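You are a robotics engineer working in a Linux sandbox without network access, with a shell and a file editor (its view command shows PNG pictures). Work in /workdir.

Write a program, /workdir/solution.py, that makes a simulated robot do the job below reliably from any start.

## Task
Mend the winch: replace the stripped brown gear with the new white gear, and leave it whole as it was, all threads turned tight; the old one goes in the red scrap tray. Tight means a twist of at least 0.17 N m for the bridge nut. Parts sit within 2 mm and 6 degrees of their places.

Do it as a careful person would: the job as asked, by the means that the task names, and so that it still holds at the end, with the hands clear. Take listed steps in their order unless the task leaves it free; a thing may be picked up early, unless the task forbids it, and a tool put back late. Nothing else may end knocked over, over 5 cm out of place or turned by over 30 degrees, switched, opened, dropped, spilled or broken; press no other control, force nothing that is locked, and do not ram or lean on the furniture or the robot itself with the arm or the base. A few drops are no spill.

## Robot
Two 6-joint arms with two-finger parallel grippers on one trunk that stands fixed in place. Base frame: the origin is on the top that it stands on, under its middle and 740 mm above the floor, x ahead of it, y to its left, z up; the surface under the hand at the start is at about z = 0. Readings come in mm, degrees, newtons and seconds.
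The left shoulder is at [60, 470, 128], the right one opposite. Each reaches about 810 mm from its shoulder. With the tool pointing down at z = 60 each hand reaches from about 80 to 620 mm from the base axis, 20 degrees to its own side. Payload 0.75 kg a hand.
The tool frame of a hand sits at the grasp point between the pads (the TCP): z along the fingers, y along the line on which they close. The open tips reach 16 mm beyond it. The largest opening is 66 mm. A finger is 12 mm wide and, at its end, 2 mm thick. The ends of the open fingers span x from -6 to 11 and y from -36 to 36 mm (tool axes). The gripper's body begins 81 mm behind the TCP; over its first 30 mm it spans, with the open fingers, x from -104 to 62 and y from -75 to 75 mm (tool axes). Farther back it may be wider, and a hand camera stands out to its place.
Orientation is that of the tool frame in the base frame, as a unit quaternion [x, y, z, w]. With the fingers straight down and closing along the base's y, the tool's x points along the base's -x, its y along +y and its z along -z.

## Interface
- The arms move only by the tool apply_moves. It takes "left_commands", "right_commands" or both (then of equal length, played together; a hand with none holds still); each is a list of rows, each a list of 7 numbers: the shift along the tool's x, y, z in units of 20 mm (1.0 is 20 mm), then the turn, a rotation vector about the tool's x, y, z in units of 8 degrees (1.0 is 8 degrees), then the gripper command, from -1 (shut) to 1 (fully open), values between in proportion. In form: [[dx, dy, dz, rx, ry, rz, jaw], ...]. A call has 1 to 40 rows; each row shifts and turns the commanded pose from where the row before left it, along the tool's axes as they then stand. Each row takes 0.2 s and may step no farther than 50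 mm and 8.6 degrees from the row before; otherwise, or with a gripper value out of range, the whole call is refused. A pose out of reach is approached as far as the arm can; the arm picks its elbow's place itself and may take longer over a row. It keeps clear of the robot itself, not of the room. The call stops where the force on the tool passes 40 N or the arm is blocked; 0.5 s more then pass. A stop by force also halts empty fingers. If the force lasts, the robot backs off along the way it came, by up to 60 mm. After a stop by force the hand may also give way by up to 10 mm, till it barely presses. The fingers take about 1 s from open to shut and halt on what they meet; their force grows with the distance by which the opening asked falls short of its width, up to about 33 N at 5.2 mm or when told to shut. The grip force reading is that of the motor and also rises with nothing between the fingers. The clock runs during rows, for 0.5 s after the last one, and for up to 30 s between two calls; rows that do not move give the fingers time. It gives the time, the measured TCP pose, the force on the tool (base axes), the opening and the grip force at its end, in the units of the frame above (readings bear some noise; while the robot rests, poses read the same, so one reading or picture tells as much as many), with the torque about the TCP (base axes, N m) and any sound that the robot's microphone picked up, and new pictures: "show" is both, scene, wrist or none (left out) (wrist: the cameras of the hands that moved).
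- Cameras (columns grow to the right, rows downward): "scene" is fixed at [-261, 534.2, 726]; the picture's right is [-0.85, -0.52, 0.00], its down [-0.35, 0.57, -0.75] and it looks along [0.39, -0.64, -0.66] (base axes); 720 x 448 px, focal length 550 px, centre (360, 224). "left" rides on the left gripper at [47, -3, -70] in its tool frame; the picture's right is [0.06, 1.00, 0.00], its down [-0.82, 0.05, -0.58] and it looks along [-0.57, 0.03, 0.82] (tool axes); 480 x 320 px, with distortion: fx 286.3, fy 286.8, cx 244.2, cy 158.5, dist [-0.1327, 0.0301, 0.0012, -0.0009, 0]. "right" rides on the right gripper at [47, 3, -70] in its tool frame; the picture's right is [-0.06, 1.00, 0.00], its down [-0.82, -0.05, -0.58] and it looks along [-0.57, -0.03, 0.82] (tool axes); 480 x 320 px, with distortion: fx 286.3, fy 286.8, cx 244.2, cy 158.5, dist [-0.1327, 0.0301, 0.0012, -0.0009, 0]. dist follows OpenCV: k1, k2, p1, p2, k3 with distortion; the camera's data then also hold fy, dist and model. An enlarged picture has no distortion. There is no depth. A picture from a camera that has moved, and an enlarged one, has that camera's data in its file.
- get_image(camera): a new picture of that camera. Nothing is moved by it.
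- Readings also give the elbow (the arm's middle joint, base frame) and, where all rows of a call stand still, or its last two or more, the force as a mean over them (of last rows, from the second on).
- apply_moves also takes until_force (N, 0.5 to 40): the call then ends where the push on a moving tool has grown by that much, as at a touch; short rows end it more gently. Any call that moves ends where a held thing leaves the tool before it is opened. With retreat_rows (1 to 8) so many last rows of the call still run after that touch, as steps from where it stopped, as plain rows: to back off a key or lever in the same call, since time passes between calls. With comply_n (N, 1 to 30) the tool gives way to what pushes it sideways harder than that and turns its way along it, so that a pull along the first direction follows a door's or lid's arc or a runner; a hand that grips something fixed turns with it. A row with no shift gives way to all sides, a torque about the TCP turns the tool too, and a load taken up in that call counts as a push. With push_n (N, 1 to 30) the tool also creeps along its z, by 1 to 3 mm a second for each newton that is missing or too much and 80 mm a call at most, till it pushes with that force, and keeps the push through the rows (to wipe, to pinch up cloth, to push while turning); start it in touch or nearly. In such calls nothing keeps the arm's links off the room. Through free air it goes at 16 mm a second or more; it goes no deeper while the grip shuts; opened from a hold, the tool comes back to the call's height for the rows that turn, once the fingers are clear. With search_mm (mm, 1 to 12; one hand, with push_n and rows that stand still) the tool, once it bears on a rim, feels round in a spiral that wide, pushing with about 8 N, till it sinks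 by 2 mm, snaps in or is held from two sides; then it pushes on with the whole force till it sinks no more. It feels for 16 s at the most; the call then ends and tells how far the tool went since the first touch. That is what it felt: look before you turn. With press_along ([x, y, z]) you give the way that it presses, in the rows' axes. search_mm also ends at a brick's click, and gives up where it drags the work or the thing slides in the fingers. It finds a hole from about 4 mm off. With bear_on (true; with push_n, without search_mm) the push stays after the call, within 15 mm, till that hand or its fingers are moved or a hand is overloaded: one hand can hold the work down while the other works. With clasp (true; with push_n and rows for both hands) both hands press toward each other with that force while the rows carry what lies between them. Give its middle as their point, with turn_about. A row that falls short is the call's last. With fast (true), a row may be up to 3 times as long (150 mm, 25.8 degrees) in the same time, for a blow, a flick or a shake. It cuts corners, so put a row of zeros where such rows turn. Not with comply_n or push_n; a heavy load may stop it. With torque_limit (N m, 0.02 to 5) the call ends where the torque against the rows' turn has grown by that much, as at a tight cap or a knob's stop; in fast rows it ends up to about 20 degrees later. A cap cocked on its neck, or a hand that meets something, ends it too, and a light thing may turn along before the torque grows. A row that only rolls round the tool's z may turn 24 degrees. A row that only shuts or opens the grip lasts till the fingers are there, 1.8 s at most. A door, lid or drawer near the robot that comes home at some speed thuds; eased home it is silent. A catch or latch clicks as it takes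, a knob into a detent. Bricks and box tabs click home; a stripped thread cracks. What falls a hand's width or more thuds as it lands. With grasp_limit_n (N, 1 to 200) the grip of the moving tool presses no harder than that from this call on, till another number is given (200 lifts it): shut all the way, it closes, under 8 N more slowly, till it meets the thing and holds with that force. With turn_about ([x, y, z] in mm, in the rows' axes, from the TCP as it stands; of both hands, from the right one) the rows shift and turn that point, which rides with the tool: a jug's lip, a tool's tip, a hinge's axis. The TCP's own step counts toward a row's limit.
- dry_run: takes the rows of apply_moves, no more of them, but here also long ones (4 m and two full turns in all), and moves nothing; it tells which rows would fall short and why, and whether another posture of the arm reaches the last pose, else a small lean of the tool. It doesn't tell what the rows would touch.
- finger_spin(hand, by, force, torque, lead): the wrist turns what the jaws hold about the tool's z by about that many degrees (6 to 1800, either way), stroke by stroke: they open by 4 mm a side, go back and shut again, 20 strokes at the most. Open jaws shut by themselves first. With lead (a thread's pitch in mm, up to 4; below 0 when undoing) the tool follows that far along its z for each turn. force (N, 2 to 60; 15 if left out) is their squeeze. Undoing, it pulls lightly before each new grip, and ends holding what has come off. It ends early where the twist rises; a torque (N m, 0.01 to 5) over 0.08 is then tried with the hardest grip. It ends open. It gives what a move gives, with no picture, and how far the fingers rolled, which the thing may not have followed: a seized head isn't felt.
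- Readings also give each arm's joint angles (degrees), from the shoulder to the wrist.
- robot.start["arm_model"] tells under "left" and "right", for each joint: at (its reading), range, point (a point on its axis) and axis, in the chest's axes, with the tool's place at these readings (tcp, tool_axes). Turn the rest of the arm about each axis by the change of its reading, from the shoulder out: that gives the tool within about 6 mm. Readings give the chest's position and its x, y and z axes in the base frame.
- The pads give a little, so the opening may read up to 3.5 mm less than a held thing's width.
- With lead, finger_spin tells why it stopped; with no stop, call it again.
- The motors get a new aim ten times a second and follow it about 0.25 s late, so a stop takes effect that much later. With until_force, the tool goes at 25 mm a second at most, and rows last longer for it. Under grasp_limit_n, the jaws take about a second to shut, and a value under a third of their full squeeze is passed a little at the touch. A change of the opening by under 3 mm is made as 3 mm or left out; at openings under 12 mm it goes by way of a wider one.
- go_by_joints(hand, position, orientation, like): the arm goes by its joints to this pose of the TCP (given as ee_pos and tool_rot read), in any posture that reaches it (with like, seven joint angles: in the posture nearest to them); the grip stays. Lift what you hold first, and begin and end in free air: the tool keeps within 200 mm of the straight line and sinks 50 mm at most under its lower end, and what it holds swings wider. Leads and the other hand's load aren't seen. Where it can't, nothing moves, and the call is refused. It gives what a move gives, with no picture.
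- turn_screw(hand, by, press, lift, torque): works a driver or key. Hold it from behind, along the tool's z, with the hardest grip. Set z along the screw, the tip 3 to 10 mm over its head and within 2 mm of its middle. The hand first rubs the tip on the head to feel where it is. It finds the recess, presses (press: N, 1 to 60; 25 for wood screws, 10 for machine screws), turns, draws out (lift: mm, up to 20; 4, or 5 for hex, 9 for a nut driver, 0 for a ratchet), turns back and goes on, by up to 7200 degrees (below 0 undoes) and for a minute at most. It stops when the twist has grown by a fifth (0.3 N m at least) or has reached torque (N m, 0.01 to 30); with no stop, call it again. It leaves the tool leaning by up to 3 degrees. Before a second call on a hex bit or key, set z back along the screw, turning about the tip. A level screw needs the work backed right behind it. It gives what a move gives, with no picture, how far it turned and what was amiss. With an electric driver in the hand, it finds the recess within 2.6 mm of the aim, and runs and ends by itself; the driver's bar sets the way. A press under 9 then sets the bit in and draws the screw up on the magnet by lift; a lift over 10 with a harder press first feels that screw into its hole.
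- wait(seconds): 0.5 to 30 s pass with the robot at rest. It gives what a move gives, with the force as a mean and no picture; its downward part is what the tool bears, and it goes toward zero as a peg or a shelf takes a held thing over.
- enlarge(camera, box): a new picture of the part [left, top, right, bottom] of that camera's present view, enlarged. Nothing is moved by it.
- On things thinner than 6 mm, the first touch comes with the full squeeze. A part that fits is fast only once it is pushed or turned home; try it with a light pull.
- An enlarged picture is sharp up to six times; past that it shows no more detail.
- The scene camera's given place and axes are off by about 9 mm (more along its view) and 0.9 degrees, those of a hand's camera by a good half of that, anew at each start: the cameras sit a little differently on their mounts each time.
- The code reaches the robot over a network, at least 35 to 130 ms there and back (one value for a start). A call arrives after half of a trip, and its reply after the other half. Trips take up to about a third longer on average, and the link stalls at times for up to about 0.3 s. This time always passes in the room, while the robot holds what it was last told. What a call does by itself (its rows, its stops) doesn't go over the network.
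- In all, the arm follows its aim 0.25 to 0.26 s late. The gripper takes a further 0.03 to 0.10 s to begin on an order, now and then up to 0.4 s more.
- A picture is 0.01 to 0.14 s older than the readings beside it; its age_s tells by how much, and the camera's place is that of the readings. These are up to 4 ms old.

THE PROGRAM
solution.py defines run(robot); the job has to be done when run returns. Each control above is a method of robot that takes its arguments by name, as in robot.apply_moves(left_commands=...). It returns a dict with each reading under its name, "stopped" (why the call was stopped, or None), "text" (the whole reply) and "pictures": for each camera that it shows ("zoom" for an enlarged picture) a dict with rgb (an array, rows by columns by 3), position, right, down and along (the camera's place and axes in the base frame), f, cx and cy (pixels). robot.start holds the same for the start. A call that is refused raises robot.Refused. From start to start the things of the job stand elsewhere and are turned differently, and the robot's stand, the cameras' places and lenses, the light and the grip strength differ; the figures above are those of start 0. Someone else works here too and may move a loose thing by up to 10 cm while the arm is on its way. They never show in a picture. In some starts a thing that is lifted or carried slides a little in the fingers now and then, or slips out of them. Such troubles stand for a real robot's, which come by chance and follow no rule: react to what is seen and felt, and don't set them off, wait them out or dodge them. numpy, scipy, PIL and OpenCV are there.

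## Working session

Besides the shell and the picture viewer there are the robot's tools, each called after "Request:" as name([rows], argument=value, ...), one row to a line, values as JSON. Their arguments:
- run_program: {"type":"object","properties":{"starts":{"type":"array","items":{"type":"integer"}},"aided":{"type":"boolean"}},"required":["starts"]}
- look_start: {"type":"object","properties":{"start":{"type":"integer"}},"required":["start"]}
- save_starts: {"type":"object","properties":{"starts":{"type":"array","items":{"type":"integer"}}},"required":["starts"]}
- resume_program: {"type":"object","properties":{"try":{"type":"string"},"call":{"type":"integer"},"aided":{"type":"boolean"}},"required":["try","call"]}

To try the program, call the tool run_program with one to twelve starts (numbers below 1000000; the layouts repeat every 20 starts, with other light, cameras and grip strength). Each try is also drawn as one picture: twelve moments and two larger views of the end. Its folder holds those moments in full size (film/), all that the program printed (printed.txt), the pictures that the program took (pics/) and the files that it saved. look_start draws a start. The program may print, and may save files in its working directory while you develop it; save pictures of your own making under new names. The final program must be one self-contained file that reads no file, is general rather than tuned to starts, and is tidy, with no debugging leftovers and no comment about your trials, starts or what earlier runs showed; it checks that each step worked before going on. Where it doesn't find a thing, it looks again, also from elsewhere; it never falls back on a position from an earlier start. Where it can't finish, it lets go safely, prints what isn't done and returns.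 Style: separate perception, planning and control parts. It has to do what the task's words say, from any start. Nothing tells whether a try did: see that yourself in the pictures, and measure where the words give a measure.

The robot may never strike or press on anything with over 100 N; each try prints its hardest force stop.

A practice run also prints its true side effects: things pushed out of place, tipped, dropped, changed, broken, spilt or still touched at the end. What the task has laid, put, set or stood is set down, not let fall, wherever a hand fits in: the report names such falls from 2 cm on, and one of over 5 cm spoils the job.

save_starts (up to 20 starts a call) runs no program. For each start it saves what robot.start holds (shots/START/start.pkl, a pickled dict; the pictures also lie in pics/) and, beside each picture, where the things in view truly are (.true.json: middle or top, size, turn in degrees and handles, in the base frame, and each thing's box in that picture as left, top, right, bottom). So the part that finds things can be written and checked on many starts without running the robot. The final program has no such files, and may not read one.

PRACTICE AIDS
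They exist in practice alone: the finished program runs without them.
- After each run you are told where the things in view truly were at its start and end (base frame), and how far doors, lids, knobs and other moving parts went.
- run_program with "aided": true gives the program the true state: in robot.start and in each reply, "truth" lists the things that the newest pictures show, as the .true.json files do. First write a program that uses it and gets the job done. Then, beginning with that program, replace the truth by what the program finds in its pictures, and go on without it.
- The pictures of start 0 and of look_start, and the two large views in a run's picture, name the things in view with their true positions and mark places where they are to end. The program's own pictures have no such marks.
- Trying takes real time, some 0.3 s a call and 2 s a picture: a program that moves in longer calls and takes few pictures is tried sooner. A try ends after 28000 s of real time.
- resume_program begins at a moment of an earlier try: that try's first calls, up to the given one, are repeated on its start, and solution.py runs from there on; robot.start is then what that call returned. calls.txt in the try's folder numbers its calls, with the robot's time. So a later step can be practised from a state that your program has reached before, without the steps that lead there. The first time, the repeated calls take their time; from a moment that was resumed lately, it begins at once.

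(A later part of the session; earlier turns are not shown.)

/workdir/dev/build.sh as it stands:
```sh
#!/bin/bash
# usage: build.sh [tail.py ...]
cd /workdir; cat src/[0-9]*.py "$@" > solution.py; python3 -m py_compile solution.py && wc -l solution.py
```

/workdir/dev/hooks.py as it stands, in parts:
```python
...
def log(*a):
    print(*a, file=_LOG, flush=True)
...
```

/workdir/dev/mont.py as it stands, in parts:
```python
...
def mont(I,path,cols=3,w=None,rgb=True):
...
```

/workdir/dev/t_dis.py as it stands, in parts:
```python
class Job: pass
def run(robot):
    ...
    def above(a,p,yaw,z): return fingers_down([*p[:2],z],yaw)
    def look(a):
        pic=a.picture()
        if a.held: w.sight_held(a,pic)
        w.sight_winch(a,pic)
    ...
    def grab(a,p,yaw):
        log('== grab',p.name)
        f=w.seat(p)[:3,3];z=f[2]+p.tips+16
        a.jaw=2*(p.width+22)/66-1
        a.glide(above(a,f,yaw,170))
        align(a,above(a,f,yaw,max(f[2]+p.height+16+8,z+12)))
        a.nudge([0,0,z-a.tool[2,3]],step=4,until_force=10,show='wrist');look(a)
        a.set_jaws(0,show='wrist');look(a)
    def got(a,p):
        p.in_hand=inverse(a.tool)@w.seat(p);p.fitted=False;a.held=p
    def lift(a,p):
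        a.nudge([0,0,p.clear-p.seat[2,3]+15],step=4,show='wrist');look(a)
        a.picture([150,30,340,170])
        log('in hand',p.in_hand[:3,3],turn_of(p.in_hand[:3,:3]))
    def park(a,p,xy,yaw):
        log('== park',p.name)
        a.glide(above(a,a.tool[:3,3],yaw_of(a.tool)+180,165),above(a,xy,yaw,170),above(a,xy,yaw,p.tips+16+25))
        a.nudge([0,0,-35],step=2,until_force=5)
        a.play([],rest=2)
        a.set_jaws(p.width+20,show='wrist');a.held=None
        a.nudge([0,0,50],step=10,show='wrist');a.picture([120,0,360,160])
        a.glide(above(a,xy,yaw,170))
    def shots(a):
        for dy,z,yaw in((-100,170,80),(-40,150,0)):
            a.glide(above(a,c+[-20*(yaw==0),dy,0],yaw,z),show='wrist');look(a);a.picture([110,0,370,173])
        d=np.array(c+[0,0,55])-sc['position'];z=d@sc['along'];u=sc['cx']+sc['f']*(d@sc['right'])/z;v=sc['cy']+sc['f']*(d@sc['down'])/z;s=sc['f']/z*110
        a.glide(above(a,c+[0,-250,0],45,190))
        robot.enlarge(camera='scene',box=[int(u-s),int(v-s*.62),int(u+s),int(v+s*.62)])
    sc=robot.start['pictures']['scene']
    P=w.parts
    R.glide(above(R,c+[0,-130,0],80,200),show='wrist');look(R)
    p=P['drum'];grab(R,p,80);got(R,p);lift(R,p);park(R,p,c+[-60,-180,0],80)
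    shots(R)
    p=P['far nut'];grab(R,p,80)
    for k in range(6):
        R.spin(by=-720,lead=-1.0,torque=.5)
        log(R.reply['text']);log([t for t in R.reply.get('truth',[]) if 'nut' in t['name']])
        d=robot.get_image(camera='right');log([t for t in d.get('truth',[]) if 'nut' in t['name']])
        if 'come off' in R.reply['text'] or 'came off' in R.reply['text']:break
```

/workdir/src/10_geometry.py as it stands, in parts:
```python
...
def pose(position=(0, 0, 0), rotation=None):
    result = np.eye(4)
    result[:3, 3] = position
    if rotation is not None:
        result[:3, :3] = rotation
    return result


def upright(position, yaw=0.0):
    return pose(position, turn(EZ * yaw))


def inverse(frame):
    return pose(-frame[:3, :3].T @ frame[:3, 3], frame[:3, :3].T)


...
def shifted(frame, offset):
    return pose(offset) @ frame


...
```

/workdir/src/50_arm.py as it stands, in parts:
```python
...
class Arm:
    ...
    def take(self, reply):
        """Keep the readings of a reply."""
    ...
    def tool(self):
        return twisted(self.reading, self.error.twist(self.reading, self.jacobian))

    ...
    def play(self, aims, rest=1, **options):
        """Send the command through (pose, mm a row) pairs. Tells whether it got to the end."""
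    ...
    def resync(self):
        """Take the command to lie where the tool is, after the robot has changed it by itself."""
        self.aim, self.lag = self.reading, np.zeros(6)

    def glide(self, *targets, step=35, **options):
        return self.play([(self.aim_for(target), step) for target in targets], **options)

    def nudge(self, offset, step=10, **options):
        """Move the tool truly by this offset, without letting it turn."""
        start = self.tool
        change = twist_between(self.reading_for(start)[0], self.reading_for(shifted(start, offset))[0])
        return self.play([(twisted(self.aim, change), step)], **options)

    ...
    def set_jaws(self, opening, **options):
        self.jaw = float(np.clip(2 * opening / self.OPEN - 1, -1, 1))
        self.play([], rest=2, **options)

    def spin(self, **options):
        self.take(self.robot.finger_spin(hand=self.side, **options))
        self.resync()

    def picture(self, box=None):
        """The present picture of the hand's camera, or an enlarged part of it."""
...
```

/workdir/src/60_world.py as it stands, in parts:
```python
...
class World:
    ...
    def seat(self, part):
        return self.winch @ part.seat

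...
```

View /workdir/runs/009_start19/film.png

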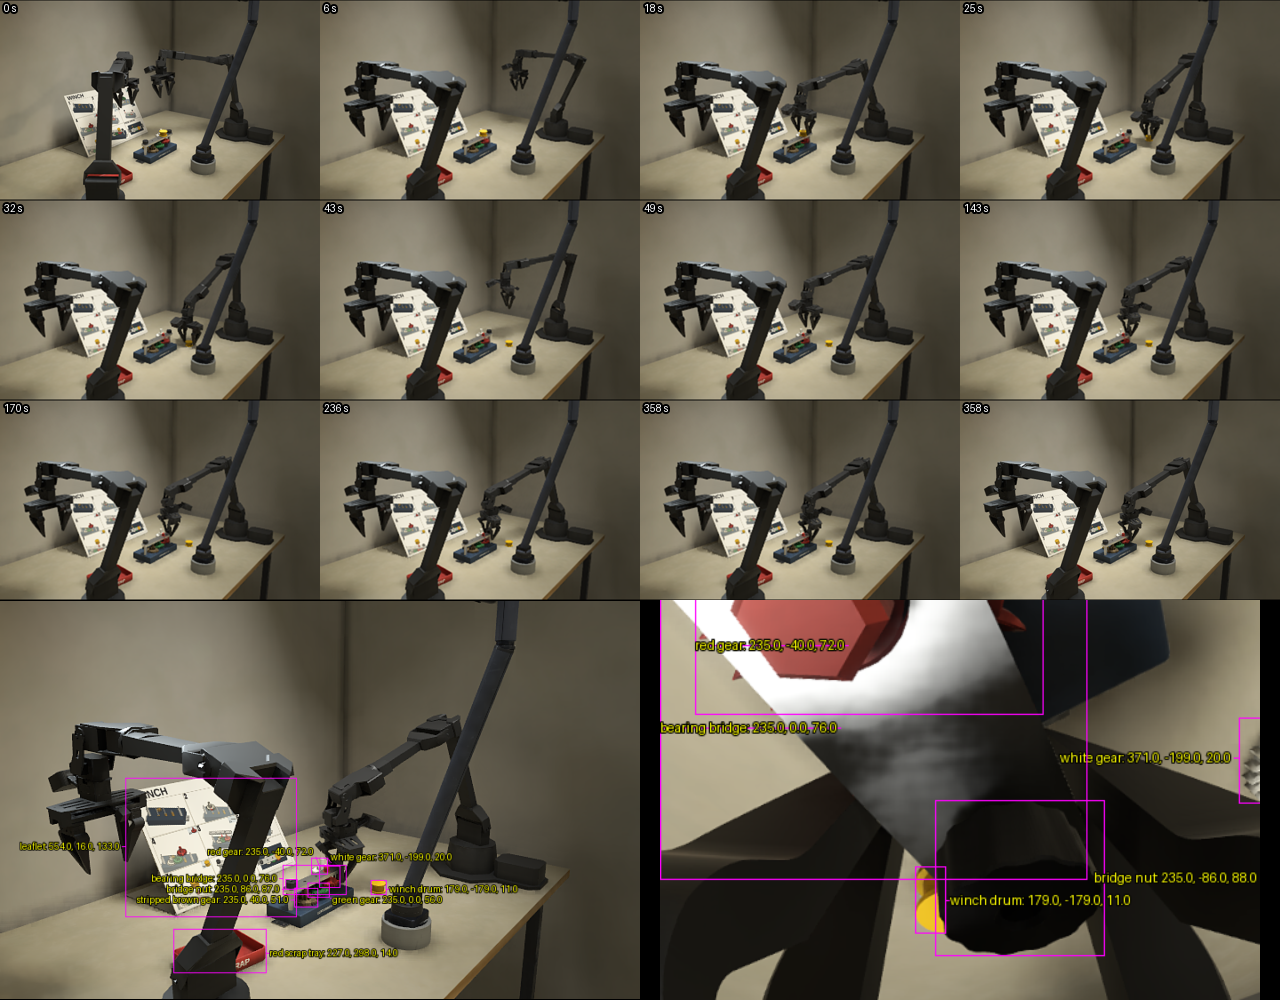

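```bash
cd /workdir; ls runs/009_start19/pics | grep png; cat dev/mont.py; python3 -c "
import pickle
s=pickle.load(open('shots/19/start.pkl','rb'))
print(s['arm_model']['right']['range'])
"
```

```text
000_left.png
000_right.png
000_scene.png
004_right.png
006_right.png
008_right.png
009_right.png
010_right.png
012_right.png
013_right.png
014_zoom.png
019_right.png
021_right.png
022_zoom.png
024_right.png
026_zoom.png
027_right.png
028_zoom.png
031_zoom.png
033_right.png
034_right.png
036_right.png
037_right.png
040_right.png
043_right.png
046_right.png
049_right.png
052_right.png
055_right.png
import cv2,numpy as np
def mont(I,path,cols=3,w=None,rgb=True):
    H=max(i.shape[0] for i in I);W=max(i.shape[1] for i in I)
    J=[]
    for i in I:
        k=np.zeros((H,W,3),np.uint8);k[:i.shape[0],:i.shape[1]]=i;J.append(k)
    while len(J)%cols:J.append(J[0]*0)
    m=np.vstack([np.hstack(J[k:k+cols]) for k in range(0,len(J),cols)])
    if w and m.shape[1]!=w: m=cv2.resize(m,None,fx=w/m.shape[1],fy=w/m.shape[1],interpolation=cv2.INTER_AREA)
    cv2.imwrite(path,m[:,:,::-1] if rgb else m)
[[-175.0, 175.0], [-104.0, 70.0], [0.0, 0.0], [2.0, 178.0], [-175.0, 175.0], [-105.0, 126.0], [-175.0, 175.0]]
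```

```bash
cd /workdir; python3 -c "
import sys;sys.path.insert(0,'dev')
from mont import *
I=[cv2.imread('runs/009_start19/pics/'+f+'.png') for f in ['014_zoom','021_right','022_zoom','026_zoom','028_zoom','036_right']]
mont(I,'pics/m.png',3,rgb=False)"
```

```text
(no output)
```

View /workdir/pics/m.png

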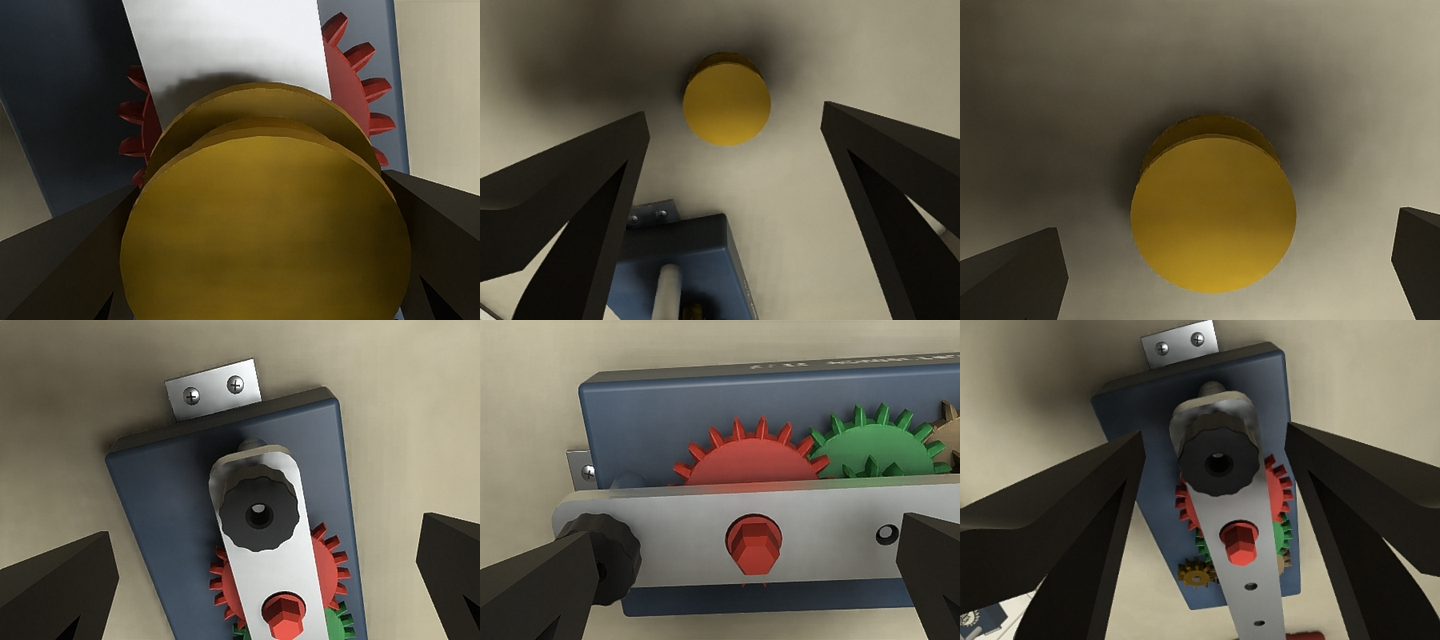

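```bash
cd /workdir; python3 - <<'E'
s=open('src/50_arm.py').read()
s=s.replace('''    def spin(self, **options):
        self.take(self.robot.finger_spin(hand=self.side, **options))
        self.resync()
''','''    def roll(self, angle, step=20.0, **options):
        """Turn the wrist alone, counterclockwise as seen from above. Gives how far it went."""
        count, before = int(abs(angle) / step) + 1, self.joints[5]
        rows = [[0.0] * 5 + [float(-angle / count / 8), self.jaw]] * count + [[0.0] * 6 + [self.jaw]]
        self.take(self.robot.apply_moves(**{self.side + "_commands": rows}, **options))
        self.aim = self.aim @ upright((0, 0, 0), -angle)
        if self.stopped:
            self.resync()
        return before - self.joints[5]
''')
open('src/50_arm.py','w').write(s)
s=open('dev/t_dis.py').read()
i=s.index("    p=P['far nut']")
s=s[:i].replace("    shots(R)\n","")+'''    def tr(n):
        d=robot.get_image(camera='right');log('   TRUTH',[(t['centre'],t['yaw'],t['tilt']) for t in d.get('truth',[]) if n in t['name']])
    p=P['far nut'];grab(R,p,-30)
    for k in range(8):
        R.roll(30,step=5);R.roll(210);tr('nut')
        z=R.tool[2,3];aim=R.aim
        R.play([(shifted(aim,[0,0,16]),4)]);log('   rise',R.tool[2,3]-z)
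        if R.tool[2,3]-z>3:break
        R.play([(aim,4)])
        R.set_jaws(34);R.roll(-240,show='wrist');R.set_jaws(0)
    got(R,p);R.nudge([0,0,15],step=4,show='wrist');look(R);tr('nut')
'''
open('dev/t_dis.py','w').write(s)
E
dev/build.sh dev/hooks.py dev/t_dis.py
```

```text
849 solution.py
```

Request:
run_program(starts=[19], aided=true)

```text
start 19: the program ran to its end; ended at 176 s after 90 calls; force stops 0; side effects: winch nut1 is still touched; picture: runs/010_start19/film.png
truly, at the start (base frame, mm): white gear middle [371.0, -199.0, 20.0], turned 101.0 degrees; green gear middle [235.0, 0.0, 56.0], turned -90.0 degrees; red gear middle [235.0, -40.0, 72.0], turned -90.0 degrees; bearing bridge middle [235.0, 0.0, 76.0], turned -90.0 degrees; winch drum middle [235.0, -40.0, 92.0], turned -90.0 degrees; bridge nut middle [235.0, 86.0, 87.0], turned -90.0 degrees; bridge nut middle [235.0, -86.0, 87.0], turned -90.0 degrees; stripped brown gear middle [235.0, 40.0, 51.0], turned -90.0 degrees; leaflet middle [554.0, 16.0, 133.0], turned -89.0 degrees; red scrap tray middle [227.0, 298.0, 14.0], turned -99.0 degrees
truly, at the end (base frame, mm): white gear middle [371.0, -199.0, 20.0], turned 101.0 degrees; green gear middle [235.0, 0.0, 56.0], turned -90.0 degrees; red gear middle [235.0, -40.0, 72.0], turned -89.0 degrees; bearing bridge middle [235.0, 0.0, 76.0], turned -90.0 degrees; winch drum middle [180.0, -178.0, 11.0], turned -89.0 degrees; bridge nut middle [235.0, 86.0, 87.0], turned -90.0 degrees; bridge nut middle [235.0, -86.0, 93.0], turned 24.0 degrees; stripped brown gear middle [235.0, 40.0, 51.0], turned -90.0 degrees; red scrap tray middle [227.0, 298.0, 14.0], turned -99.0 degrees; leaflet middle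 [554.0, 16.0, 133.0], turned -89.0 degrees
```

```bash
cd /workdir; sed -n '/grab far/,$p' runs/010_start19/log.txt | cut -c1-210 | tail -n +11
```

```text
  [49] r tool [235.3 -86.1  99.9] tilt [-0.3 -0.1] yaw -29.7 lag [-3.  -0.3  1.9  0.1  0.1  0.1] F [0.7 1.7 4.6] M [-0.26 -0.09 -0.1 ] w 23.8 32.9 
    fit#14 sight_winch n=146 sup=0.82 [ 0.   0.2 -0.2 -0.1 -0.   0. ] sd [0.11 0.16 0.26 0.19 0.12 0.17]
  [51] r tool [235.5 -86.  100.2] tilt [-0.1 -0.2] yaw -0.2 lag [-2.8  0.1  1.9  0.7 -0.4 29.6] F [-3.  -3.5 -0.4] M [-0.07  0.03 -0.13] w 23.8 32.9 
  [54] r tool [233.3 -86.9 100.3] tilt [-0.4  0.3] yaw -150.2 lag [  -5.1   -0.5    2.    -2.7    1.6 -150.3] F [-1.2  1.9  6.4] M [-0.35  0.17 -0.15] w 23.8 32.8 
   TRUTH [([235.0, 86.0, 87.0], -90.0, 0), ([235.0, -86.0, 88.0], 150.0, 0)]
  [56] r tool [233.3 -86.7 100.5] tilt [-1.1  0.6] yaw -150.1 lag [ -5.1  -0.3 -13.8  -0.8   0.7  -0.2] F [ -4.6  -6.5 -18.5] M [ 0.52 -0.08 -0.13] w 23.8 32.9 
   rise 0.2036115302561825
  [58] r tool [233.3 -86.8 100.4] tilt [-0.6  0.4] yaw -150.1 lag [-5.1 -0.4  2.1 -0.2  0.5 -0.2] F [0.  6.3 8.6] M [-0.45  0.21 -0.14] w 23.8 32.8 
  [60] r tool [233.2 -86.9 100.4] tilt [-0.6  0.4] yaw -150.1 lag [-5.2 -0.5  2.1 -0.2  0.5 -0.2] F [-1.1 -2.3 -0.7] M [ 0.13 -0.02 -0.02] w 33.7 0.0 
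  [63] r tool [235.9 -86.4  98.1] tilt [-0.3 -0.1] yaw -29.1 lag [ -2.4  -0.4  -0.1   1.8  -1.3 120.7] F [1.8 2.7 2.1] M [ 0.05 -0.12  0.14] w 33.7 0.0 
  [64] r tool [235.8 -86.8  97.9] tilt [-0.4 -0.1] yaw -29.2 lag [-2.5 -0.8 -0.3  0.   0.1  0.5] F [1.6 3.5 4.2] M [-0.22  0.04  0.12] w 23.8 32.9 
  [67] r tool [236.1 -86.   98.1] tilt [-0.2 -0.1] yaw 0.2 lag [-2.2  0.1 -0.2  0.6 -0.4 29.9] F [-1.2  0.6 -0.4] M [-0.23 -0.17 -0.1 ] w 23.8 32.9 
  [70] r tool [232.7 -87.   98.3] tilt [-0.7  0.3] yaw -149.5 lag [  -5.7   -0.7    0.    -2.7    1.3 -149.6] F [-0.9  4.7  5.7] M [-0.29 -0.08 -0.12] w 23.8 32.7 
   TRUTH [([235.0, 86.0, 87.0], -90.0, 0), ([235.0, -86.0, 89.0], 29.0, 0)]
  [72] r tool [232.7 -87.   98.4] tilt [-1.1  0.5] yaw -149.5 lag [ -5.7  -0.7 -15.9  -0.7   0.6   0.4] F [ -3.5  -3.5 -22.4] M [ 0.53 -0.25  0.03] w 23.8 33.1 
   rise 0.1016959216368889
  [74] r tool [232.7 -87.   98.3] tilt [-0.9  0.4] yaw -149.4 lag [-5.7 -0.7  0.  -0.6  0.5  0.4] F [0.9 5.1 8.5] M [-0.42  0.07 -0.01] w 23.8 32.9 
  [76] r tool [232.6 -87.1  98.4] tilt [-0.9  0.4] yaw -149.4 lag [-5.8 -0.8  0.1 -0.6  0.5  0.4] F [-2.1 -3.3 -0.4] M [ 0.09 -0.01  0.04] w 33.7 0.1 
  [79] r tool [236.5 -86.8  97.3] tilt [-0.5 -0. ] yaw -29.3 lag [ -1.8  -0.8  -0.9   1.8  -1.  120.4] F [0.9 0.5 1.3] M [ 0.04 -0.09  0.07] w 33.7 0.0 
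  [81] r tool [236.4 -86.9  97.2] tilt [-0.6 -0. ] yaw -29.5 lag [-1.9 -0.9 -1.  -0.2  0.2  0.3] F [2.  3.6 3.3] M [-0.18  0.05  0.14] w 23.8 32.6 
  [83] r tool [236.8 -85.8  97.6] tilt [-0.2 -0.2] yaw 0.1 lag [-1.5  0.3 -0.7  0.6 -0.4 29.8] F [1.7 5.4 1.4] M [-0.32 -0.08 -0.07] w 23.8 32.8 
  [86] r tool [232.2 -87.   98.1] tilt [-0.8  0.5] yaw -149.6 lag [  -6.2   -0.7   -0.2   -3.     1.1 -149.7] F [-1.6  1.4  3.6] M [-0.07 -0.08 -0.12] w 23.8 32.3 
   TRUTH [([235.0, 86.0, 87.0], -90.0, 0), ([235.0, -86.0, 89.0], -91.0, 0)]
  [88] r tool [232.2 -86.9  98.3] tilt [-1.2  0.7] yaw -149.7 lag [ -6.2  -0.6 -16.   -0.9   0.8   0.1] F [ -4.2  -3.9 -21.5] M [ 0.46 -0.22  0.05] w 23.8 33.1 
   rise 0.20228849159579454
  [90] r tool [232.2 -87.   98.2] tilt [-1.   0.6] yaw -149.6 lag [-6.2 -0.7 -0.1 -0.6  0.6  0.3] F [0.8 4.8 7.3] M [-0.42  0.06  0.  ] w 23.8 33.1 
  [91] r tool [234.4 -86.1  97.6] tilt [-0.5  0.1] yaw -149.7 lag [-4.   0.3 -0.7 -0.1  0.2  0.1] F [1.1 3.7 3.2] M [-0.05  0.11  0.01] w 33.7 0.1 
  [95] r tool [235.2 -87.4  96.6] tilt [-0.8 -0.1] yaw -29.3 lag [ -3.1  -1.4  -1.6   1.6  -0.8 120.4] F [-0.7  0.7  0.2] M [-0.04  0.06  0.09] w 33.7 0.1 
  [96] r tool [235.7 -86.5  96.4] tilt [-0.4 -0.2] yaw -29.5 lag [-2.6 -0.5 -1.8 -0.   0.   0.3] F [-0.1  0.5 -0.6] M [ 0.11 -0.1   0.13] w 23.8 33.0 
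  [98] r tool [235.7 -85.9  96.6] tilt [-0.2 -0.3] yaw 0.2 lag [-2.6  0.2 -1.7  0.6 -0.5 29.9] F [1.5 6.5 2.9] M [-0.39  0.   -0.09] w 23.8 32.8 
  [101] r tool [232.7 -86.6  96.9] tilt [-0.6  0.3] yaw -149.6 lag [  -5.7   -0.3   -1.4   -2.7    1.3 -149.7] F [-1.2  2.3  2.8] M [-0.12 -0.02 -0.22] w 23.8 33.3 
   TRUTH [([235.0, 86.0, 87.0], -90.0, 0), ([235.0, -86.0, 90.0], 148.0, 0)]
  [103] r tool [232.7 -86.5  97.1] tilt [-1.2  0.5] yaw -149.6 lag [ -5.7  -0.2 -17.2  -0.8   0.6   0.3] F [ -3.5  -3.1 -22.9] M [ 0.44 -0.19 -0.08] w 23.8 32.7 
   rise 0.20042542904276672
  [105] r tool [232.7 -86.5  97. ] tilt [-0.9  0.4] yaw -149.6 lag [-5.7 -0.2 -1.3 -0.6  0.5  0.3] F [1.9 6.5 6.5] M [-0.41  0.06 -0.1 ] w 23.8 33.5 
  [107] r tool [232.6 -86.7  97.1] tilt [-0.9  0.4] yaw -149.4 lag [-5.8 -0.4 -1.2 -0.6  0.5  0.4] F [-1.4 -4.2 -1.2] M [ 0.08 -0.01  0.05] w 33.7 0.0 
  [111] r tool [235.5 -86.5  96.5] tilt [-0.6 -0.1] yaw -29.2 lag [ -2.8  -0.5  -1.7   1.6  -0.9 120.5] F [3.3 6.1 1.7] M [-0.08  0.06  0.1 ] w 33.7 0.0 
  [112] r tool [235.5 -86.6  96.4] tilt [-0.6 -0.1] yaw -29.2 lag [-2.8 -0.6 -1.8 -0.2  0.1  0.5] F [0.3 2.8 1.1] M [-0.07 -0.01  0.14] w 23.8 32.6 
  [114] r tool [235.8 -85.8  96.8] tilt [-0.5 -0.1] yaw 0.3 lag [-2.6  0.3 -1.5  0.3 -0.3 30.1] F [2.2 5.  1.2] M [-0.31 -0.04 -0.12] w 23.8 32.8 
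  [117] r tool [232.8 -86.8  97.3] tilt [-0.8  0.4] yaw -149.8 lag [  -5.6   -0.5   -1.    -2.8    1.1 -150. ] F [-2.1  0.9  2.8] M [-0.17 -0.03 -0.17] w 23.8 32.4 
   TRUTH [([235.0, 86.0, 87.0], -90.0, 0), ([235.0, -86.0, 91.0], 27.0, 0)]
  [119] r tool [232.8 -86.7  97.5] tilt [-1.2  0.5] yaw -149.7 lag [ -5.6  -0.4 -16.8  -0.9   0.6   0.1] F [ -2.3  -2.6 -21.4] M [ 0.49 -0.23 -0.11] w 23.8 33.1 
   rise 0.20270811455704063
  [121] r tool [232.8 -86.7  97.4] tilt [-1.2  0.5] yaw -149.7 lag [-5.6 -0.4 -0.9 -0.9  0.6  0.1] F [0.3 5.5 5.7] M [-0.36  0.06 -0.09] w 23.8 32.8 
  [122] r tool [236.  -85.4  96.4] tilt [-0.6 -0.1] yaw -149.5 lag [-2.4  0.9 -1.9 -0.2  0.   0.4] F [3.2 9.  3.3] M [-0.06  0.   -0.09] w 33.7 0.2 
  [126] r tool [235.4 -85.9  96.4] tilt [-0.5 -0. ] yaw -29.2 lag [ -2.9   0.1  -1.8   1.8  -1.  120.5] F [2.7 4.2 1.3] M [-0.04 -0.02  0.05] w 33.7 0.1 
  [127] r tool [235.2 -86.3  96.4] tilt [-0.6  0.1] yaw -29.3 lag [-3.1 -0.3 -1.8 -0.2  0.3  0.4] F [1.  2.7 1. ] M [-0.12 -0.02  0.11] w 23.8 32.7 
  [129] r tool [235.4 -85.8  96.6] tilt [-0.4  0.1] yaw 0.5 lag [-2.9  0.3 -1.7  0.5 -0.1 30.3] F [-0.8  1.   0.6] M [-0.24 -0.06 -0.07] w 23.8 33.3 
  [132] r tool [232.9 -86.6  96.8] tilt [-0.8  0.3] yaw -149.8 lag [  -5.5   -0.3   -1.5   -2.7    1.1 -150. ] F [-1.8  1.4  3.4] M [-0.18 -0.03 -0.14] w 23.7 32.7 
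   TRUTH [([235.0, 86.0, 87.0], -90.0, 0), ([235.0, -86.0, 91.0], -94.0, 0)]
  [134] r tool [232.8 -86.5  97. ] tilt [-1.2  0.5] yaw -149.6 lag [ -5.6  -0.2 -17.3  -0.8   0.6   0.3] F [ -4.2  -3.6 -23.2] M [ 0.5  -0.2  -0.07] w 23.7 32.6 
   rise 0.20103687952088478
  [136] r tool [232.9 -86.6  96.9] tilt [-0.8  0.4] yaw -149.6 lag [-5.5 -0.3 -1.4 -0.5  0.4  0.2] F [0.6 6.6 5.6] M [-0.33  0.02 -0.05] w 23.7 32.6 
  [138] r tool [232.8 -86.7  96.9] tilt [-0.9  0.4] yaw -149.6 lag [-5.6 -0.4 -1.4 -0.6  0.5  0.3] F [-2.2 -4.1  0.8] M [ 0.08 -0.02  0.02] w 33.6 0.1 
  [142] r tool [234.8 -86.3  96.3] tilt [-0.8 -0.1] yaw -29.1 lag [ -3.5  -0.3  -1.9   1.6  -0.8 120.7] F [1.1 2.1 0.9] M [-0.04  0.13  0.08] w 33.6 0.0 
  [143] r tool [235.2 -86.1  96.3] tilt [-0.6 -0. ] yaw -29.2 lag [-3.1 -0.1 -1.9 -0.2  0.2  0.6] F [-0.5 -0.7  0.5] M [ 0.   -0.02  0.08] w 23.7 33.2 
  [146] r tool [235.2 -85.7  96.8] tilt [-0.5 -0. ] yaw 0.5 lag [-3.2  0.4 -1.5  0.3 -0.2 30.3] F [-0.2  1.1  0.3] M [-0.26 -0.03 -0.11] w 23.7 32.6 
  [149] r tool [233.2 -86.4  96.9] tilt [-0.6  0.3] yaw -149.6 lag [  -5.2   -0.1   -1.4   -2.7    1.3 -149.7] F [-2.9  0.   0.4] M [-0.06 -0.1  -0.14] w 23.7 32.7 
   TRUTH [([235.0, 86.0, 87.0], -90.0, 0), ([235.0, -86.0, 92.0], 145.0, 0)]
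  [151] r tool [233.1 -86.4  97.1] tilt [-0.9  0.4] yaw -149.4 lag [ -5.3  -0.1 -17.2  -0.6   0.5   0.4] F [ -2.2  -1.7 -24.1] M [ 0.49 -0.23 -0.1 ] w 23.7 33.7 
   rise 0.1985173758632186
  [152] r tool [233.2 -86.4  96.9] tilt [-1.   0.6] yaw -149.5 lag [-5.2 -0.1 -1.4 -0.6  0.6  0.4] F [0.7 6.  4. ] M [-0.19  0.05 -0.03] w 23.7 33.1 
  [154] r tool [235.1 -86.4  97.1] tilt [-0.7  0.1] yaw -149.4 lag [-3.3 -0.  -1.2 -0.4  0.2  0.4] F [1.5 4.3 0.3] M [-0.05  0.09  0.06] w 33.6 0.0 
  [157] r tool [234.2 -84.5  96.3] tilt [-0.2  0.2] yaw -29.2 lag [ -4.1   1.5  -1.9   2.2  -1.2 120.5] F [1.2 6.2 3. ] M [0.04 0.06 0.09] w 33.5 0.1 
  [159] r tool [234.7 -86.1  96.2] tilt [-0.6  0.1] yaw -29.2 lag [-3.6 -0.1 -2.  -0.2  0.3  0.5] F [-0.9  0.7  2. ] M [-0.01  0.11  0.11] w 23.7 33.1 
  [161] r tool [234.8 -85.9  96.4] tilt [-0.5  0.2] yaw 0.4 lag [-3.6  0.2 -1.9  0.4  0.1 30.2] F [ 0.1  3.6 -0.1] M [-0.25 -0.06 -0.1 ] w 23.7 32.9 
  [164] r tool [233.6 -86.2  96.8] tilt [-0.7  0.4] yaw -149.6 lag [  -4.8    0.1   -1.5   -2.8    1.3 -149.7] F [-0.9  2.7  1.9] M [-0.15 -0.06 -0.1 ] w 23.5 33.0 
   TRUTH [([235.0, 86.0, 87.0], -90.0, 0), ([235.0, -86.0, 93.0], 24.0, 0)]
  [166] r tool [233.5 -86.1  97. ] tilt [-1.1  0.5] yaw -149.5 lag [ -4.9   0.2 -17.3  -0.7   0.6   0.4] F [ -3.3  -1.9 -23.7] M [ 0.48 -0.23 -0.02] w 23.5 32.5 
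   rise 0.2010884684817995
  [168] r tool [233.6 -86.1  96.9] tilt [-1.   0.6] yaw -149.5 lag [-4.8  0.2 -1.4 -0.6  0.6  0.4] F [1.8 7.2 5.4] M [-0.32  0.06 -0.07] w 23.5 33.6 
  [169] r tool [236.4 -86.3  96.2] tilt [-0.6  0.2] yaw -149.6 lag [-2.   0.1 -2.1 -0.3  0.2  0.2] F [1.7 6.6 1.5] M [0.01 0.07 0.01] w 33.5 0.1 
  [173] r tool [235.7 -86.1  96.2] tilt [-0.6 -0. ] yaw -29.1 lag [ -2.6  -0.1  -2.    1.7  -0.9 120.7] F [2.7 5.9 1. ] M [-0.08  0.09  0.07] w 33.5 0.0 
  [174] r tool [235.6 -86.4  96.1] tilt [-0.6 -0. ] yaw -29.1 lag [-2.7 -0.4 -2.1 -0.2  0.2  0.7] F [0.8 2.  1.5] M [-0.12 -0.02  0.13] w 23.5 32.9 
  [176] r tool [235.5 -86.4  96.3] tilt [-1.   0.2] yaw -29.0 lag [ -2.9  -0.5 -16.9  -0.6   0.4   0.8] F [ -1.5  -2.4 -22.4] M [ 0.47 -0.27  0.12] w 23.5 33.3 
    fit#15 sight_held n=46 sup=0.85 [-0.7 -0.2 -3.9 -0.2 -0.7  0. ] sd [0.29 0.15 0.35 0.62 0.81 0.7 ]
    fit#15 sight_winch n=84 sup=0.90 [-0.2  0.7  0.5 -0.5 -0.   0. ] sd [0.14 0.34 0.44 0.31 0.16 0.23]
   TRUTH [([235.0, 86.0, 87.0], -90.0, 0), ([235.0, -86.0, 93.0], 24.0, 0)]
```

```bash
cd /workdir; python3 - <<'E'
s=open('dev/t_dis.py').read()
i=s.index("    def tr(n):")
s=s[:i]+'''    def tr(n,a=R):
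        d=robot.get_image(camera=a.side);log('   TRUTH',[(t['centre'],t['yaw'],t['tilt']) for t in d.get('truth',[]) if n in t['name']])
    def undo(a,p,yaw):
        grab(a,p,yaw)
        for k in range(20):
            a.roll(240)
            if k>6:
                z=a.tool[2,3];aim=a.aim
                a.play([(shifted(aim,[0,0,14]),5)]);log('   stroke',k,'rise',a.tool[2,3]-z)
                if a.tool[2,3]-z>2:break
                a.play([(aim,5)])
            a.aim=shifted(a.aim,[0,0,.67])
            a.set_jaws(34);a.roll(-240);a.set_jaws(0)
        tr('nut',a)
        p.in_hand=inverse(a.tool)@w.seat(p)@pose([0,0,a.tool[2,3]-100]);p.fitted=False;a.held=p
        a.nudge([0,0,20],step=4);a.roll(-120,show='wrist');look(a);a.picture([150,30,340,170]);tr('nut',a)
    p=P['far nut'];undo(R,p,-120);park(R,p,c+[0,-190,0],0)
    R.glide(rest[R])
    L.glide(above(L,c+[0,150,0],-60,200),show='wrist');look(L)
    p=P['near nut'];undo(L,p,-170);park(L,p,c+[-90,150,0],-50)
    L.glide(rest[L])
    shots(R)
    p=P['bridge'];grab(R,p,90);got(R,p);lift(R,p);park(R,p,c+[80,-330,0],90)
    shots(R)
    p=P['red gear'];grab(R,p,90);got(R,p);lift(R,p);park(R,p,c+[-60,-270,0],90)
    shots(R)
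    p=P['green gear'];grab(R,p,90);got(R,p);lift(R,p);park(R,p,c+[10,-270,0],90)
    R.glide(rest[R])
    p=P['brown gear'];grab(L,p,-90);got(L,p);lift(L,p);park(L,p,np.array(Tr['red scrap tray']['centre']),-90)
    L.glide(rest[L])
    shots(R)
    for dy in (-86,-40,0):
        R.glide(above(R,c+[20,dy,0],0,115),show='wrist');look(R);R.picture([150,30,340,170])
    R.glide(above(R,c+[0,-200,0],45,190))
'''
open('dev/t_dis.py','w').write(s)
E
dev/build.sh dev/hooks.py dev/t_dis.py
```

```text
872 solution.py
```

Request:
run_program(starts=[19], aided=true)

```text
start 19: the program ran to its end; ended at 484 s after 240 calls; force stops 0; side effects: none; picture: runs/011_start19/film.png
truly, at the start (base frame, mm): white gear middle [371.0, -199.0, 20.0], turned 101.0 degrees; green gear middle [235.0, 0.0, 56.0], turned -90.0 degrees; red gear middle [235.0, -40.0, 72.0], turned -90.0 degrees; bearing bridge middle [235.0, 0.0, 76.0], turned -90.0 degrees; winch drum middle [235.0, -40.0, 92.0], turned -90.0 degrees; bridge nut middle [235.0, 86.0, 87.0], turned -90.0 degrees; bridge nut middle [235.0, -86.0, 87.0], turned -90.0 degrees; stripped brown gear middle [235.0, 40.0, 51.0], turned -90.0 degrees; leaflet middle [554.0, 16.0, 133.0], turned -89.0 degrees; red scrap tray middle [227.0, 298.0, 14.0], turned -99.0 degrees
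truly, at the end (base frame, mm): white gear middle [371.0, -199.0, 20.0], turned 101.0 degrees; green gear middle [235.0, 0.0, 56.0], turned -92.0 degrees; red gear middle [235.0, -40.0, 72.0], turned -90.0 degrees; bearing bridge middle [177.0, -232.0, 20.0], turned -90.0 degrees; winch drum middle [180.0, -178.0, 11.0], turned -89.0 degrees; bridge nut middle [143.0, 153.0, 8.0], turned 25.0 degrees; bridge nut middle [233.0, -186.0, 8.0], turned -98.0 degrees; stripped brown gear middle [235.0, 40.0, 51.0], turned -90.0 degrees; scrap tray top [227.0, 298.0, 4.0], turned -99.0 degrees; red scrap tray middle [227.0, 298.0, 14.0], turned -99.0 degrees; leaflet middle [554.0, 16.0, 133.0], turned -89.0 degrees
```

```bash
cd /workdir; grep -E "==|stroke|TRUTH|in hand|miss|stopped|sup=0\.[0-6]" runs/011_start19/log.txt | cut -c1-230
```

```text
== grab drum
   miss [ 0.7 -1.7 -4.7 -0.4  0.5 -0.2]
   miss [ 1.4 -1.  -0.4  0.   0.1 -0.2]
   miss [-1.  -0.2 -0.2 -0.1 -0.2  0.2]
   miss [-0.3  0.3  0.4  0.3  0.3  0.1]
in hand [-0.1 -0.1 25.2] [-115.5  137.5    0.1]
== park drum
  [32] r tool [ 179.4 -178.6   24.6] tilt [ 0.4 -0.2] yaw 80.1 lag [ 3.3  3.2 13.7  0.6 -0.8 -0.1] F [ 2.   2.7 -0.1] M [-0.11  0.05  0.06] w 35.1 32.5 stopped in row 17 (right hand): the force on the tool changed by as much as wa
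== grab far nut
   miss [ 1.8 -4.7 -1.6 -0.1  0.3  0.2]
   miss [ 3.8 -1.8 -0.2  0.4 -0.1  0.2]
   miss [ 1.9 -1.  -1.5  0.   0.3  0.3]
   miss [ 3.8 -0.3 -2.   0.2 -0.2  0.4]
   miss [ 0.8 -1.7 -2.4 -0.3  0.1  0.6]
   stroke 7 rise 0.10104326767068983
   stroke 8 rise 0.2009718236008382
   stroke 9 rise 0.2012267597264099
   stroke 10 rise 6.584726472230756
   TRUTH [([235.0, 86.0, 87.0], -90.0, 0), ([234.0, -89.0, 100.0], 143.0, 2)]
    fit#18 sight_held n=50 sup=0.38 [-1.7 -0.1 -0.5 -0.1 -0.4  0. ] sd [0.59 0.23 0.84 0.65 1.09 0.7 ]
   TRUTH [([235.0, 86.0, 87.0], -90.0, 0), ([235.0, -87.0, 122.0], 24.0, 1)]
== park far nut
  [178] r tool [ 233.4 -187.5   16.6] tilt [0.3 0.2] yaw 0.6 lag [-1.6  2.6  6.6  0.3  0.2  0.6] F [0.1 0.5 2.7] M [-0.06 -0.11 -0.08] w 23.7 33.2 stopped in row 15 (right hand): the force on the tool changed by as much as was ask
== grab near nut
   miss [-0.1  5.7 -1.9  0.1  0.2  0.4]
   miss [ 0.2 -0.3  3.4 -0.4 -0.3 -0.4]
   stroke 7 rise 0.1723935248763695
   stroke 8 rise 0.09243021355787562
   stroke 9 rise 6.539201844284989
   TRUTH [([233.0, 91.0, 100.0], 143.0, 2), ([233.0, -186.0, 8.0], -98.0, 0)]
    fit#24 sight_held n=55 sup=0.38 [-2.4  0.6 -3.7  0.2 -1.8  0. ] sd [0.48 0.2  0.69 0.68 1.03 0.7 ]
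   TRUTH [([235.0, 88.0, 123.0], 23.0, 2), ([233.0, -186.0, 8.0], -98.0, 0)]
== park near nut
  [311] l tool [148.8 151.   16.4] tilt [ 0.2 -0.3] yaw -50.0 lag [ 0.7 -2.7  5.6  0.  -0.6  0.1] F [-1.8  2.6  0.1] M [-0.12 -0.06 -0.02] w 23.2 32.8 stopped in row 16 (left hand): the force on the tool changed by as much as was 
== grab bridge
   miss [0.4 0.  1.6 0.1 0.2 0.2]
in hand [-0.3 -0.1 15.7] [ 126.5 -126.3   -1.5]
== park bridge
  [342] r tool [251.5 -65.5 158.5] tilt [-1.3  0.5] yaw 90.1 lag [-64.1 265.1 114.3  -1.8   0.3   0. ] F [ -4.4 -10.5  -3.1] M [ 0.09 -0.06 -0.01] w 0.0 24.3 stopped in row 5 (right hand): the held thing left the tool; the command
    fit#31 sight_winch n=648 sup=0.42 [ 2.3  0.1 -0.  -0.   0.5 -0.1] sd [0.51 0.44 0.48 0.16 0.21 0.07]
    fit#32 sight_winch n=533 sup=0.45 [ 0.5 -0.9 -0.3 -0.1 -0.4  0. ] sd [0.35 0.33 0.29 0.14 0.19 0.09]
== grab red gear
    fit#33 sight_winch n=515 sup=0.29 [ 0.3  1.3  0.4 -0.2  0.3 -0.2] sd [0.36 0.43 0.27 0.16 0.2  0.09]
   miss [ 0.7 -4.5 -7.5 -0.6  0.2  0.4]
    fit#34 sight_winch n=488 sup=0.27 [ 1.4  1.4  0.4 -0.1  0.9 -0.1] sd [0.3  0.41 0.25 0.15 0.19 0.08]
   miss [ 0.7  0.8  4.  -0.1 -0.  -0.3]
    fit#35 sight_winch n=499 sup=0.30 [ 1.   0.9  0.2 -0.   0.6 -0.1] sd [0.28 0.4  0.25 0.15 0.17 0.07]
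   miss [-0.7 -0.1 -1.9 -0.1 -0.   0.1]
    fit#36 sight_winch n=382 sup=0.20 [-1.5  1.5  2.5 -1.   0.2 -0.5] sd [0.28 0.3  0.36 0.14 0.23 0.14]
    fit#37 sight_winch n=305 sup=0.21 [-3.1  1.4  4.9 -1.  -0.5 -1. ] sd [0.24 0.27 0.18 0.2  0.21 0.11]
    fit#38 sight_held n=38 sup=0.03 [-0.7 -0.  -0.7  0.  -0.5  0. ] sd [0.48 0.33 1.44 0.7  2.1  0.7 ]
    fit#38 sight_winch n=259 sup=0.17 [-0.6 -2.7 -1.7 -0.7 -0.5 -0.2] sd [0.82 1.06 1.13 0.51 0.45 0.3 ]
in hand [ 0.7  1.2 28.3] [-127.2  127.3   -0.1]
== park red gear
== grab green gear
   miss [-0.2  0.  -1.4 -0.1  0.2 -0.4]
  [411] r tool [237.6  -5.  101.8] tilt [-2.2  0.3] yaw 90.2 lag [  1.6  -0.5 -21.5  -1.3  -0.   -0.1] F [0.7 6.1 1.2] M [ 0.02 -0.01  0.03] w 0.0 25.5 stopped in row 11 (right hand): the held thing left the tool; the commanded po
    fit#44 sight_held n=47 sup=0.38 [ 2.9  1.  -3.4 -0.9  0.8 -0.2] sd [0.4  0.2  0.68 0.63 2.04 0.7 ]
in hand [-1.2  0.  36.4] [-127.8  126.6   -0.7]
== park green gear
== grab brown gear
    fit#45 sight_winch n=494 sup=0.62 [-0.2 -0.8  0.3  0.2 -0.1 -0. ] sd [0.08 0.1  0.17 0.09 0.09 0.06]
   miss [ 1.1 -0.2 -0.9  0.4 -0.5 -0.2]
    fit#46 sight_winch n=489 sup=0.59 [ 0.3  0.1 -0.1  0.1  0.   0. ] sd [0.08 0.1  0.17 0.09 0.09 0.06]
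   miss [1.4 1.3 0.4 0.1 0.2 0. ]
    fit#47 sight_winch n=490 sup=0.60 [-0.   0.2  0.3  0.   0.1 -0. ] sd [0.09 0.09 0.17 0.09 0.09 0.06]
   miss [-1.1 -1.2  1.1 -0.3  0.1  0. ]
    fit#48 sight_winch n=489 sup=0.61 [ 0.  -0.2 -0.4  0.1 -0.1 -0.1] sd [0.08 0.11 0.17 0.09 0.09 0.06]
   miss [ 0.9  1.7 -0.5  0.2 -0.   0. ]
    fit#49 sight_winch n=488 sup=0.60 [-0.1 -0.2 -0.  -0.1  0.1  0. ] sd [0.08 0.09 0.17 0.09 0.09 0.06]
   miss [-0.3 -0.7  1.  -0.  -0.5 -0.1]
    fit#50 sight_winch n=405 sup=0.57 [-0.5 -0.2  0.1  0.  -0.1  0. ] sd [0.04 0.07 0.13 0.08 0.07 0.06]
    fit#51 sight_winch n=319 sup=0.56 [ 0.2  0.1  0.2 -0.1  0.   0.1] sd [0.07 0.08 0.13 0.14 0.09 0.08]
  [450] l tool [237.7  45.7 107.6] tilt [1.8 0.6] yaw -89.9 lag [ -0.    3.4 -26.1   1.6   0.6   0.2] F [-0.1 -2.1  0.2] M [ 0.14  0.01 -0.02] w 0.0 25.1 stopped in row 13 (left hand): the held thing left the tool; the commanded p
    fit#52 sight_held n=50 sup=0.46 [ 2.1 -0.3  1.6  0.2  0.3  0.1] sd [0.48 0.23 0.9  0.61 2.02 0.7 ]
    fit#52 sight_winch n=162 sup=0.66 [ 0.4 -0.3  0.4 -0.1  0.2  0.1] sd [0.2  0.17 0.25 0.16 0.15 0.07]
in hand [ 0.2 -0.4 42. ] [-127.2 -127.3    0.4]
== park brown gear
    fit#53 sight_winch n=522 sup=0.68 [ 0.4  0.9  0.8 -0.3 -0.   0.2] sd [0.29 0.31 0.57 0.14 0.13 0.05]
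    fit#54 sight_winch n=425 sup=0.55 [ 0.5 -1.2 -0.5  0.   0.  -0.2] sd [0.33 0.38 0.33 0.15 0.17 0.1 ]
    fit#55 sight_winch n=261 sup=0.57 [ 0.7 -0.6  0.3  0.2  0.3 -0. ] sd [0.21 0.13 0.32 0.11 0.18 0.09]
    fit#56 sight_winch n=365 sup=0.53 [ 0.3 -0.   0.   0.  -0.1 -0. ] sd [0.16 0.19 0.21 0.11 0.15 0.08]
    fit#57 sight_winch n=436 sup=0.60 [ 0.4 -0.3 -0.1 -0.  -0.1  0.2] sd [0.14 0.15 0.11 0.08 0.12 0.04]
```

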